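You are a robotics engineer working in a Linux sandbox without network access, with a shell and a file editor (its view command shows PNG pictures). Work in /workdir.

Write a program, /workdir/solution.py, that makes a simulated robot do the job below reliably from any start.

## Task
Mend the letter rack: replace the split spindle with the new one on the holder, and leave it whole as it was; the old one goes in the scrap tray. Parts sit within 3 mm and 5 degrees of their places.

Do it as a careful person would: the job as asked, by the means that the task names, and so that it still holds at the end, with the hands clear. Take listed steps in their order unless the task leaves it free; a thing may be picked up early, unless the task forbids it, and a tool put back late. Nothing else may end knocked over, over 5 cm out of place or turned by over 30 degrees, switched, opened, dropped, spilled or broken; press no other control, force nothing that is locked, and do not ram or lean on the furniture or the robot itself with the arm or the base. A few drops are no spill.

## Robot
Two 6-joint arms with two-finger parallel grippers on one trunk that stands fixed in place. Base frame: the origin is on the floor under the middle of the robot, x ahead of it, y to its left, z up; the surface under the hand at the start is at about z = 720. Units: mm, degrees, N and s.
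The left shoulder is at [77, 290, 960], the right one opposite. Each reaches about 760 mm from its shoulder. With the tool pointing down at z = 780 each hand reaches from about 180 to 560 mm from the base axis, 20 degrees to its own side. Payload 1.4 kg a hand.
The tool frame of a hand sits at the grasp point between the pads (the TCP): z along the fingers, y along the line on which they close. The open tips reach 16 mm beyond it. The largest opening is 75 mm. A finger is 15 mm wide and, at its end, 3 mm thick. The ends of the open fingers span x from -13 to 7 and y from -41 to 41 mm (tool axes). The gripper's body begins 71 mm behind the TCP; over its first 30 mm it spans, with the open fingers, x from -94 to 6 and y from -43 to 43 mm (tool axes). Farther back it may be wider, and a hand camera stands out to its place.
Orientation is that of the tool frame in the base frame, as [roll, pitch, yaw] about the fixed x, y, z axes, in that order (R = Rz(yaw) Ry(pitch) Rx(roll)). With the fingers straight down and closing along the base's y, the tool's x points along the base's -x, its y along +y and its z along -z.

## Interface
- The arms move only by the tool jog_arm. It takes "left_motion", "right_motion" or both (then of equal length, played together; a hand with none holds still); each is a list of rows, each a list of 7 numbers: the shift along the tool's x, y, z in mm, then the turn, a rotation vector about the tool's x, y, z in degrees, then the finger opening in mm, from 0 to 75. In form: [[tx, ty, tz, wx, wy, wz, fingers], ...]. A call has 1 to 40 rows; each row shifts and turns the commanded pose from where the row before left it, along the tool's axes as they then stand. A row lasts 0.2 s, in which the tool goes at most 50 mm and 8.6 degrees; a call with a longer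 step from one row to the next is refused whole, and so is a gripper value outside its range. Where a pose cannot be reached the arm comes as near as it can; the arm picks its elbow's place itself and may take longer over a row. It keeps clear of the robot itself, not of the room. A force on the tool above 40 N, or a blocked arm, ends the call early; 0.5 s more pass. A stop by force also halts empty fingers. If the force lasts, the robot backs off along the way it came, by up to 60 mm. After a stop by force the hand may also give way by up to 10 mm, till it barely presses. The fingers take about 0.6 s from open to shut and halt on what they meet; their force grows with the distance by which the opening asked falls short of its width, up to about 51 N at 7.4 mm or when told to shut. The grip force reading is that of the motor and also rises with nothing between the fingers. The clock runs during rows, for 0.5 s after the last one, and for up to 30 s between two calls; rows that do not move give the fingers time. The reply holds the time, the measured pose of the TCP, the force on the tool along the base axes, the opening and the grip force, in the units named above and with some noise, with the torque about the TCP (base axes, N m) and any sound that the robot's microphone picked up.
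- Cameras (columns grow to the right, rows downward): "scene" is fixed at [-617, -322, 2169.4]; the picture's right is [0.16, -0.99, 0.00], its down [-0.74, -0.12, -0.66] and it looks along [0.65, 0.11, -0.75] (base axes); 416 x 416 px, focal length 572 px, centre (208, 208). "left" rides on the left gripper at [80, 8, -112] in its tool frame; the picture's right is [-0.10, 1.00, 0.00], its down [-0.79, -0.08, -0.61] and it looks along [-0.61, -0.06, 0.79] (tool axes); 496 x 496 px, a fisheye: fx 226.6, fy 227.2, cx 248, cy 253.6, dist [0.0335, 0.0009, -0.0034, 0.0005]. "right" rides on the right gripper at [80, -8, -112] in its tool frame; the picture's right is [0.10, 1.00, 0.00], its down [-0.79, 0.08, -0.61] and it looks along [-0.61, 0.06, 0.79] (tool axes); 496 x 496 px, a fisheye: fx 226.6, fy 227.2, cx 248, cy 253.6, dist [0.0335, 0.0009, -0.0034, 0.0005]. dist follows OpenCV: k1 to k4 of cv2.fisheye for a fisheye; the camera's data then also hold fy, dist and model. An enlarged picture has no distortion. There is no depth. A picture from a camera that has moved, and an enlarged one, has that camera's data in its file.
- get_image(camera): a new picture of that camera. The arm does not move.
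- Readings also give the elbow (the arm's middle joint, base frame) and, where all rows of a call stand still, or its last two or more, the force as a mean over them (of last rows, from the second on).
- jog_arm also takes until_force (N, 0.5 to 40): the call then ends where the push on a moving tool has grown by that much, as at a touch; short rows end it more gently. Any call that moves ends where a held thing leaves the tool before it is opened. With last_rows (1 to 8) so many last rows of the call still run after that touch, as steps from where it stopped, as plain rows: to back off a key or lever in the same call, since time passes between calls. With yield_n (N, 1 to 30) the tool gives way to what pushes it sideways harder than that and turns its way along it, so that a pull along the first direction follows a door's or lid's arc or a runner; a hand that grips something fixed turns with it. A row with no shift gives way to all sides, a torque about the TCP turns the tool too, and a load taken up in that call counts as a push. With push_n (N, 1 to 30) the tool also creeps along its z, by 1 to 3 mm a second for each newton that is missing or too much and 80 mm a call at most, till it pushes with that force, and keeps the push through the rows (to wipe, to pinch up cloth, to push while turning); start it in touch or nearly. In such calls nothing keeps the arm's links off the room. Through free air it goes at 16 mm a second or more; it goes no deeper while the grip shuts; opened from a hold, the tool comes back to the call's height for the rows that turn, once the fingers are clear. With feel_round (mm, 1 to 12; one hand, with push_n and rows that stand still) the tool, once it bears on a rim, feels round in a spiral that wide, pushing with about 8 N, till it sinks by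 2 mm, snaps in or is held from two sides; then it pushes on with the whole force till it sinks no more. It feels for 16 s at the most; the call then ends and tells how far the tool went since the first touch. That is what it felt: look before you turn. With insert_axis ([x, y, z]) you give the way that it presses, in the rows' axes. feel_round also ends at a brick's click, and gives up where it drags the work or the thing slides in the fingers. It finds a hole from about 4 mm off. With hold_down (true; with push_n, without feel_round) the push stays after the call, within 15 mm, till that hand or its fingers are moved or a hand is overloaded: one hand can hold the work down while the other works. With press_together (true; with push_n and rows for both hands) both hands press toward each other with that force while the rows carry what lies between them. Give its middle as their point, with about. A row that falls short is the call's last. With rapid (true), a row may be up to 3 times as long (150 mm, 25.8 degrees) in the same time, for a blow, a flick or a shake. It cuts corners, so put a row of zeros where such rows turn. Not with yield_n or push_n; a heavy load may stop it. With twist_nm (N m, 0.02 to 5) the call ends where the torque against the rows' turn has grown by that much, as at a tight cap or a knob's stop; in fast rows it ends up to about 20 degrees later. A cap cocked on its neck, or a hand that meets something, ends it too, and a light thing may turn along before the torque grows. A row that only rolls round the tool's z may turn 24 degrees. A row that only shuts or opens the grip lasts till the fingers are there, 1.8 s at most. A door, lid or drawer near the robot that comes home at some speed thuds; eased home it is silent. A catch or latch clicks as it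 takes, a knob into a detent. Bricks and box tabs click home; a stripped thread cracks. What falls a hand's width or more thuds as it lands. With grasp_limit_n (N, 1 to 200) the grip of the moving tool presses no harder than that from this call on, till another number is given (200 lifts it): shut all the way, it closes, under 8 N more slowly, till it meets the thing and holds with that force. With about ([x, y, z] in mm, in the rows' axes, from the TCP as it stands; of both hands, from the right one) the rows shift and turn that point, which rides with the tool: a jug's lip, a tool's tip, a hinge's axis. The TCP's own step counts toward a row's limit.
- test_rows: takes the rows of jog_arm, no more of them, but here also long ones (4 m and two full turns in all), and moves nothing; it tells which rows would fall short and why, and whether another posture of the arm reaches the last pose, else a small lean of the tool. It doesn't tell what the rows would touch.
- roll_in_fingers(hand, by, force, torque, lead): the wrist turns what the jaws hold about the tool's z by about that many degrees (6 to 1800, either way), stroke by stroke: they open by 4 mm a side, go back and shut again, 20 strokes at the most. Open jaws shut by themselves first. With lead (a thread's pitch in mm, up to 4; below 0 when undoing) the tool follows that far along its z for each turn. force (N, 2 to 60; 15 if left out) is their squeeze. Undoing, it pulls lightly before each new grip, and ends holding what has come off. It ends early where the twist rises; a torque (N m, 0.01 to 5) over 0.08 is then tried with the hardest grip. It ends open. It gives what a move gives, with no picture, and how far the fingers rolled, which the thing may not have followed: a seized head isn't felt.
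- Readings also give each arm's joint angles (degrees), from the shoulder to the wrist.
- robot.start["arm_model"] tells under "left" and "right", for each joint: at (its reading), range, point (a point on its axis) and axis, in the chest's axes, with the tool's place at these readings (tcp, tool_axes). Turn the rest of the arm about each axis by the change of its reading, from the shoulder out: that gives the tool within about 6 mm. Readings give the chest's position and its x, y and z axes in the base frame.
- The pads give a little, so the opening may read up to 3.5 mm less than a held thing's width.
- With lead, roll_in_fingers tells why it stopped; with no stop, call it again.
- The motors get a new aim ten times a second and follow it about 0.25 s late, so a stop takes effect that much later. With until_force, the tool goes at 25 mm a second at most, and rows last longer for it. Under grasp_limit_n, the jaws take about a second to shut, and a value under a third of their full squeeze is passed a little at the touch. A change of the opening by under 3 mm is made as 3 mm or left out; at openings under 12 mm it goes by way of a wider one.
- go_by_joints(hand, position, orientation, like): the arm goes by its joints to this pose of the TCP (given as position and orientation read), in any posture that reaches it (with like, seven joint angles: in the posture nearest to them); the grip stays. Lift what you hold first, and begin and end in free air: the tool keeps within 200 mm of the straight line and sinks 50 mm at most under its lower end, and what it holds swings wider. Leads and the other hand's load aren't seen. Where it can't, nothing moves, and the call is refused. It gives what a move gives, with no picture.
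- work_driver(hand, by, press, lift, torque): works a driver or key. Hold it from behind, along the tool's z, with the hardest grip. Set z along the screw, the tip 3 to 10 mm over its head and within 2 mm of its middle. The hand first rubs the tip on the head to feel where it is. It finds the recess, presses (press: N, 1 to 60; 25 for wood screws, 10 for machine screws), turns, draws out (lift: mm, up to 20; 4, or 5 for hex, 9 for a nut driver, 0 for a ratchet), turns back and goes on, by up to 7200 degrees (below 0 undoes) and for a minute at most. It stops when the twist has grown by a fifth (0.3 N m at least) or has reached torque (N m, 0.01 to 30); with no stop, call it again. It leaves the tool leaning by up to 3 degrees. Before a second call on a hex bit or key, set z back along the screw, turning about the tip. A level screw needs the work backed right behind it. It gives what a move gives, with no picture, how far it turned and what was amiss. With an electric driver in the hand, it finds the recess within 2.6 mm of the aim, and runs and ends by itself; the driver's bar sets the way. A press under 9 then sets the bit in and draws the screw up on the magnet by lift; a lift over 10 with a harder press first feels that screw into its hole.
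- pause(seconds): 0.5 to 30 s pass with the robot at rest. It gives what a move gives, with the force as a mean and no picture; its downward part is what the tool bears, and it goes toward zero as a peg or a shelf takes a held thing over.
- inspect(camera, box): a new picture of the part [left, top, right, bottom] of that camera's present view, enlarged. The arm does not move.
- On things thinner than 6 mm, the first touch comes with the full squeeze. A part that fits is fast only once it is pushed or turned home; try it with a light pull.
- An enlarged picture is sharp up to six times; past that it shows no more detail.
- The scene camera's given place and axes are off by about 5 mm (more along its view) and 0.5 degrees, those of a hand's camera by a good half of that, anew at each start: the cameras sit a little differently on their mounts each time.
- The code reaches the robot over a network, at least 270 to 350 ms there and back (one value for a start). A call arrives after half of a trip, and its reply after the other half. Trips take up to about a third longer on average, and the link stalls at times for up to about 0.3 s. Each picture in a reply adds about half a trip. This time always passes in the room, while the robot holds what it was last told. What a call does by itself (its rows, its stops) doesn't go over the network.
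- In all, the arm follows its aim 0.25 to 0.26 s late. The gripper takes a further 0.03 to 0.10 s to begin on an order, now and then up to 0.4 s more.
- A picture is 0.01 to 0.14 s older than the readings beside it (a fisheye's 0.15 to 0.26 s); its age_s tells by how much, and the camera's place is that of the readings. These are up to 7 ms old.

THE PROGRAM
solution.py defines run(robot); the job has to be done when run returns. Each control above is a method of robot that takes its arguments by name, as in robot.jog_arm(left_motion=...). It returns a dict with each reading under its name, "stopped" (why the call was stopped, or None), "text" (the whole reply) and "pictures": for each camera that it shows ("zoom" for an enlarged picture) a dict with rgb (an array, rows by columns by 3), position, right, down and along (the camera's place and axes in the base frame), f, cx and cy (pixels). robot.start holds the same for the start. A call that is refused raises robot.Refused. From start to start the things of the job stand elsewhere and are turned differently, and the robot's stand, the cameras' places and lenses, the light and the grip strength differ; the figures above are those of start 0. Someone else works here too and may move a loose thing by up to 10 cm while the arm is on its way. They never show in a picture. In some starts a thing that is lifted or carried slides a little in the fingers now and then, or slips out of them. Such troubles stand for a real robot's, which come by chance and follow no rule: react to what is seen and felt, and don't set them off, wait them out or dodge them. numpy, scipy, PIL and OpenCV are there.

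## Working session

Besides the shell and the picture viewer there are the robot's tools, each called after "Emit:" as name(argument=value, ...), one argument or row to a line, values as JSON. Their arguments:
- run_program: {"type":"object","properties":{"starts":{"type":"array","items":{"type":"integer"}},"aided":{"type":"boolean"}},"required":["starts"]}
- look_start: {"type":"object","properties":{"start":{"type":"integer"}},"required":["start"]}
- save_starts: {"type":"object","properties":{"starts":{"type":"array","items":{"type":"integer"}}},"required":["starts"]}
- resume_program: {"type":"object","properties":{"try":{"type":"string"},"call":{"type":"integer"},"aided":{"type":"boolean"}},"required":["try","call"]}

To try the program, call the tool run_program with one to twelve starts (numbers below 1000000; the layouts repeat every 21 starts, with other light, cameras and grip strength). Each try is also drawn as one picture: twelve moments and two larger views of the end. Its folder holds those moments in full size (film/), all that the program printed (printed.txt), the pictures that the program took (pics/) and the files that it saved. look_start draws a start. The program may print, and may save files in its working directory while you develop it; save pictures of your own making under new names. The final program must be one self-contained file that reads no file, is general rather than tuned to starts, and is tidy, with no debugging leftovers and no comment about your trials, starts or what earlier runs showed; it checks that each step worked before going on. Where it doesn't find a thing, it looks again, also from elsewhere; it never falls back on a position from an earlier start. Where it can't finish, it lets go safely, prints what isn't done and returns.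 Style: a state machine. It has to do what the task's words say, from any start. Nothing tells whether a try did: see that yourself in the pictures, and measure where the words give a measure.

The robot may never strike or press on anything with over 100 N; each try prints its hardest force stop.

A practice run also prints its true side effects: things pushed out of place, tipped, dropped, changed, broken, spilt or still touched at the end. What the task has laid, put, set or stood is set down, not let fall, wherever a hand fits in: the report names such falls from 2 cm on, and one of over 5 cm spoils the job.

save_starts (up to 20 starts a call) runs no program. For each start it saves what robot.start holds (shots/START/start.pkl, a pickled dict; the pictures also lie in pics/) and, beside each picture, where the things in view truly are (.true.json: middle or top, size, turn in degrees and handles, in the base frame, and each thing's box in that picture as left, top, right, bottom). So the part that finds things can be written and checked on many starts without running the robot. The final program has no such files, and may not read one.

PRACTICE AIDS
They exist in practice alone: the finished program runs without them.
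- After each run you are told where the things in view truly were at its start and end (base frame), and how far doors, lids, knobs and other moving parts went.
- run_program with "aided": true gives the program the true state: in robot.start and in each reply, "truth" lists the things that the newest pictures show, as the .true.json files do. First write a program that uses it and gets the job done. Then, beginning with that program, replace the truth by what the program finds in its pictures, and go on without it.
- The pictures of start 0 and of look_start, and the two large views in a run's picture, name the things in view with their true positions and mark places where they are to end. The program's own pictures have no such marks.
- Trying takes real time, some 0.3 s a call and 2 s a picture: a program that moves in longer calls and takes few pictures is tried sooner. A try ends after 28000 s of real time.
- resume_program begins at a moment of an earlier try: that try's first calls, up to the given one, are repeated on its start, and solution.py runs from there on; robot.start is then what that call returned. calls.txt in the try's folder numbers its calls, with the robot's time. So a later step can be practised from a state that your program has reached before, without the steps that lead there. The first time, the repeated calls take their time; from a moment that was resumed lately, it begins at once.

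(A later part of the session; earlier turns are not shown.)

View /workdir/dev/end_a.png

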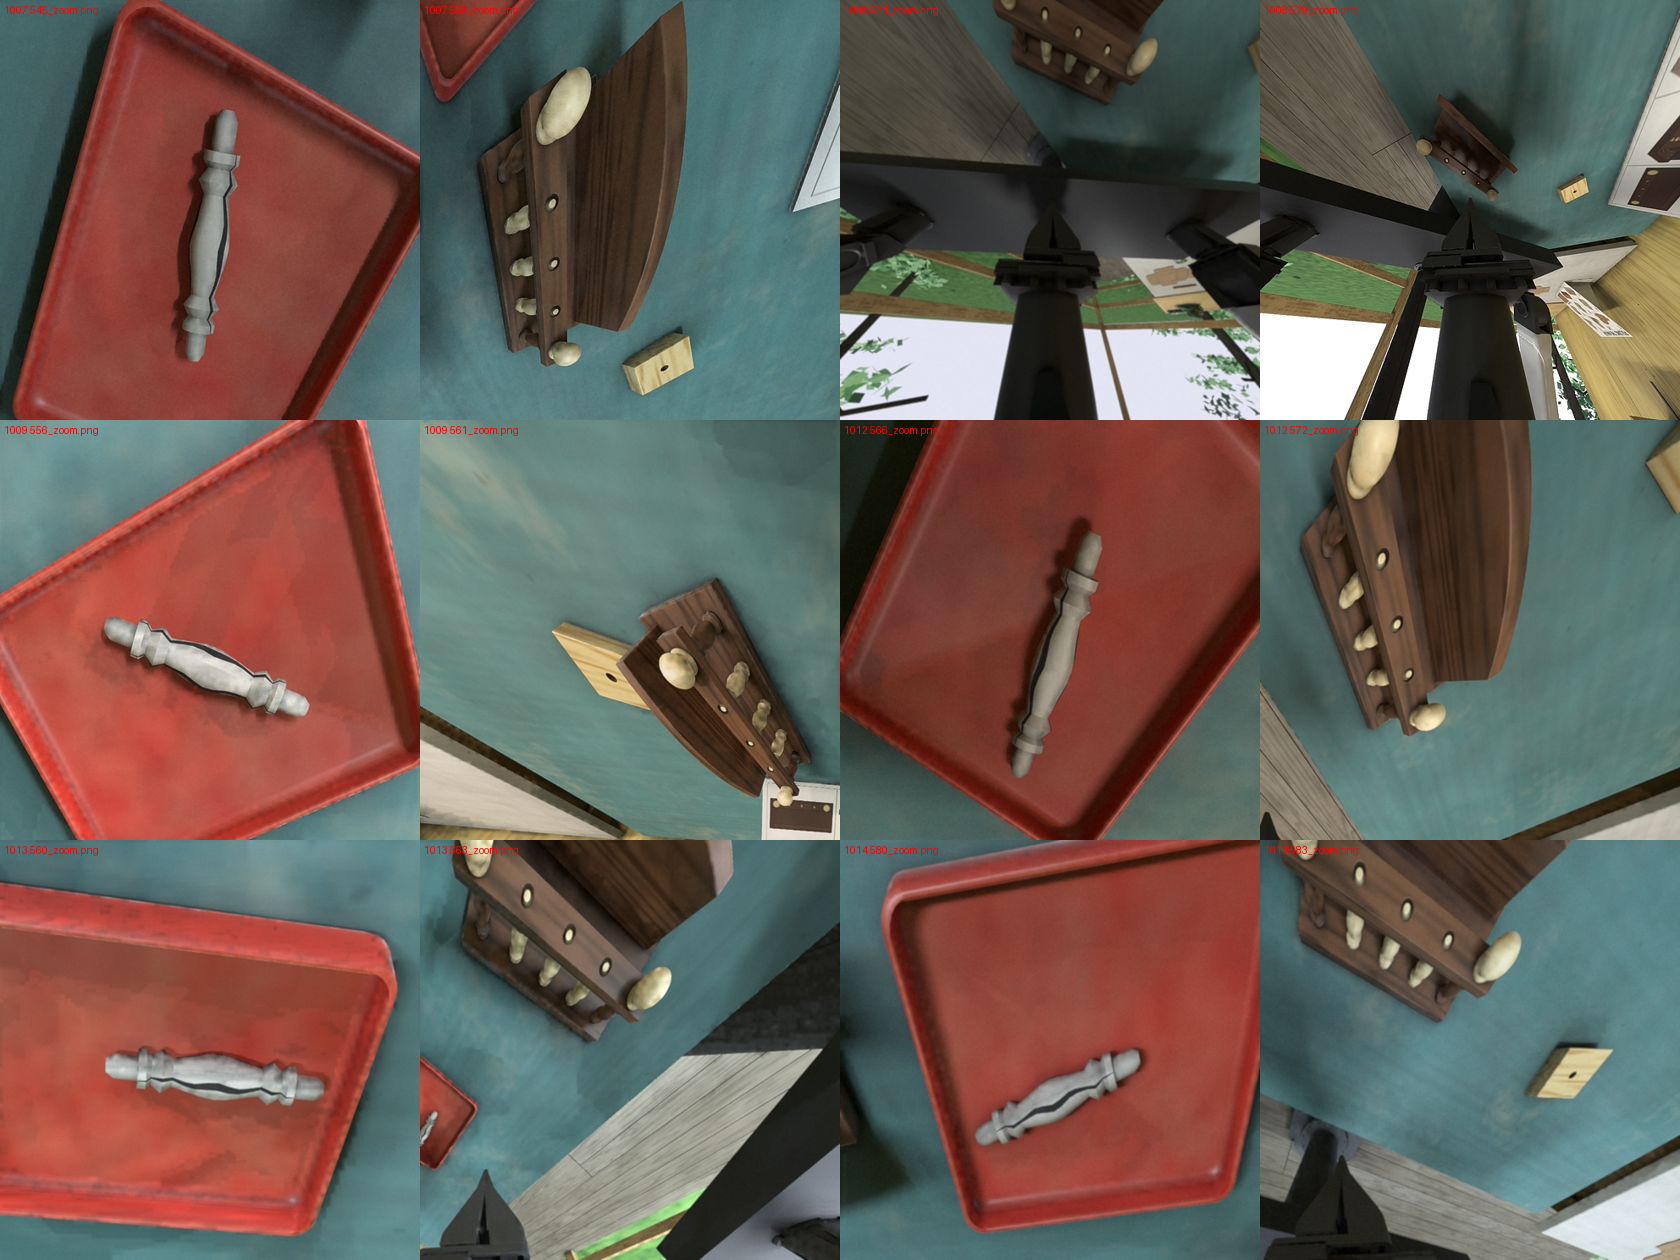

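View /workdir/dev/end_b.png

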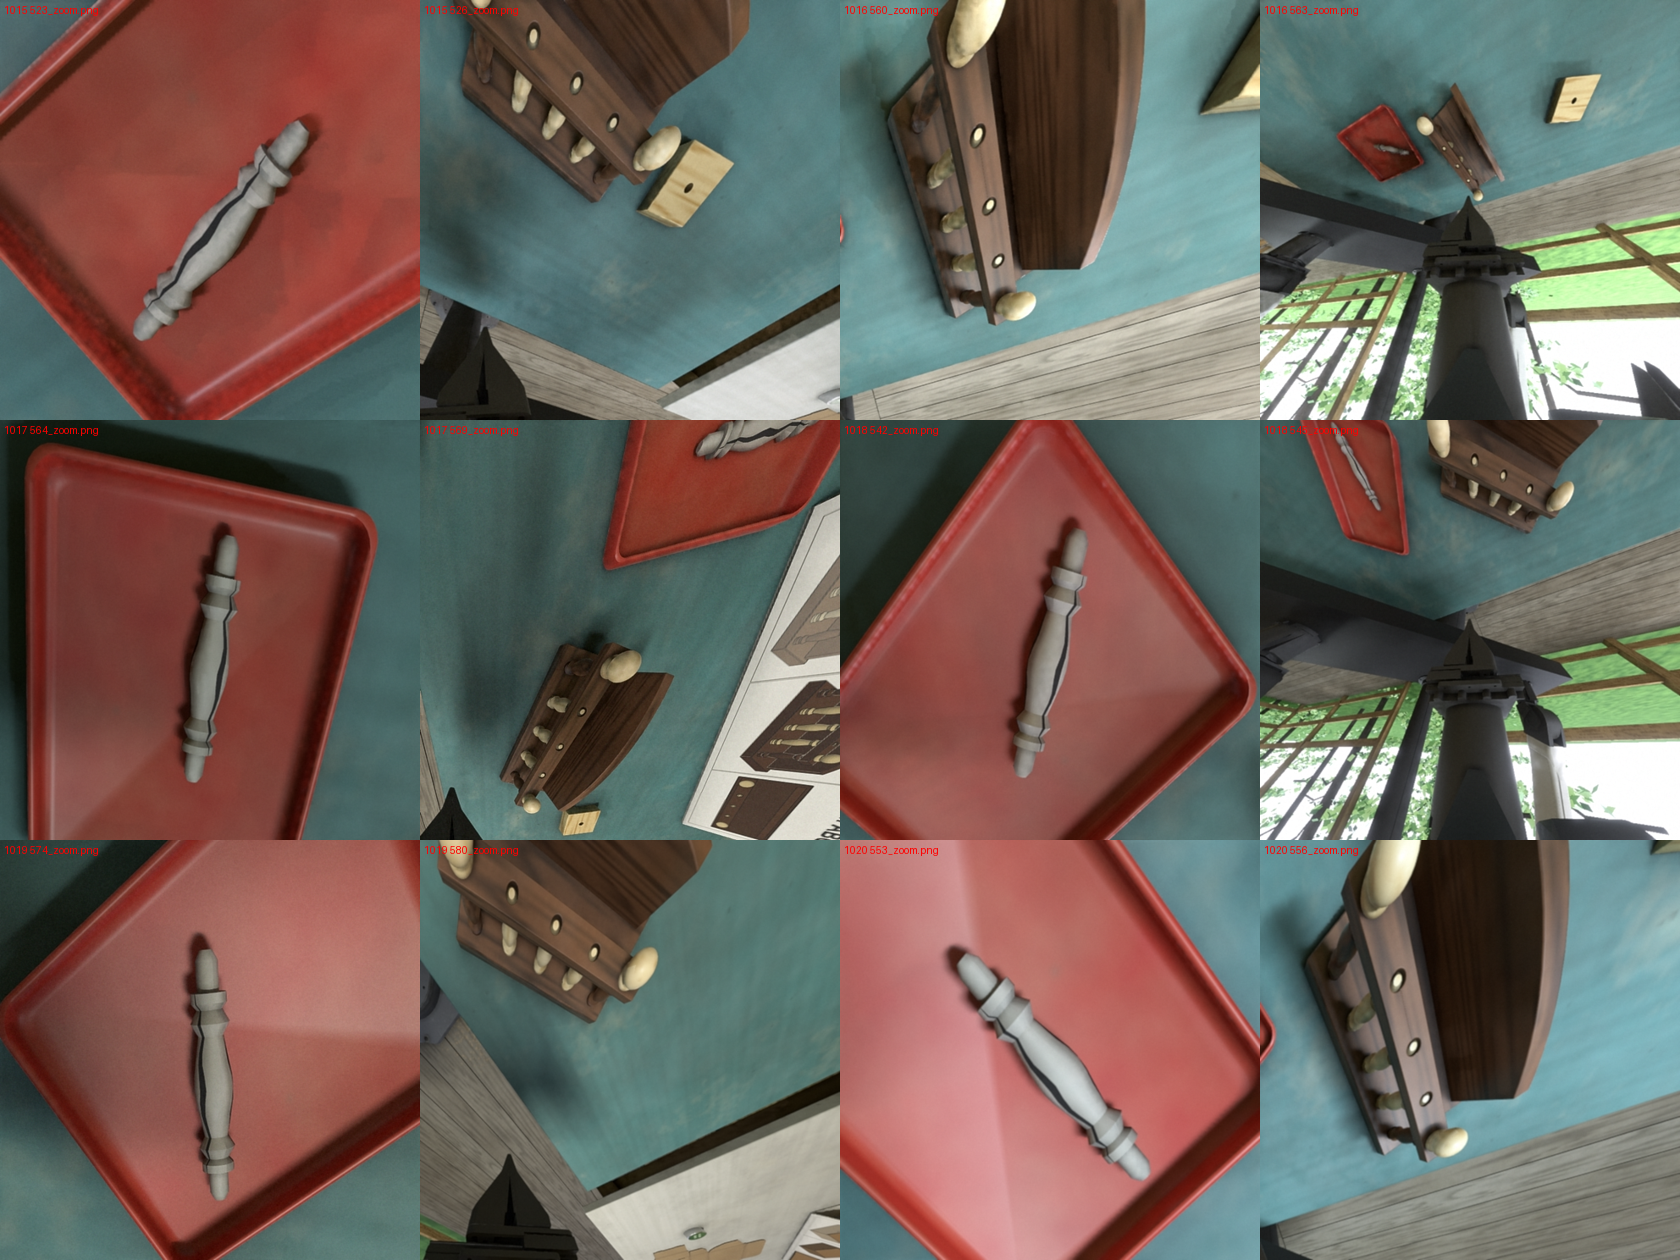

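```bash
cd /workdir && python -m py_compile solution.py && echo compiles; grep -n -E '^(import|from) ' solution.py; grep -n -i -E 'open\(|pickle|np\.load|imread|imwrite|\.save\(|truth|debug|TODO|trial|start [0-9]|run [0-9]' solution.py; wc -l solution.py; for d in runs/034_start10* runs/035_start10*; do cmp -s solution.py $d/solution.py || echo differs $d; done; echo checked
```

```text
compiles
12:import enum
13:import functools
14:import itertools
15:import re
17:import cv2
18:import numpy as np
19:from scipy.spatial import ConvexHull
20:from scipy.spatial.distance import cdist
21:from scipy.spatial.transform import Rotation
2256 solution.py
checked
```

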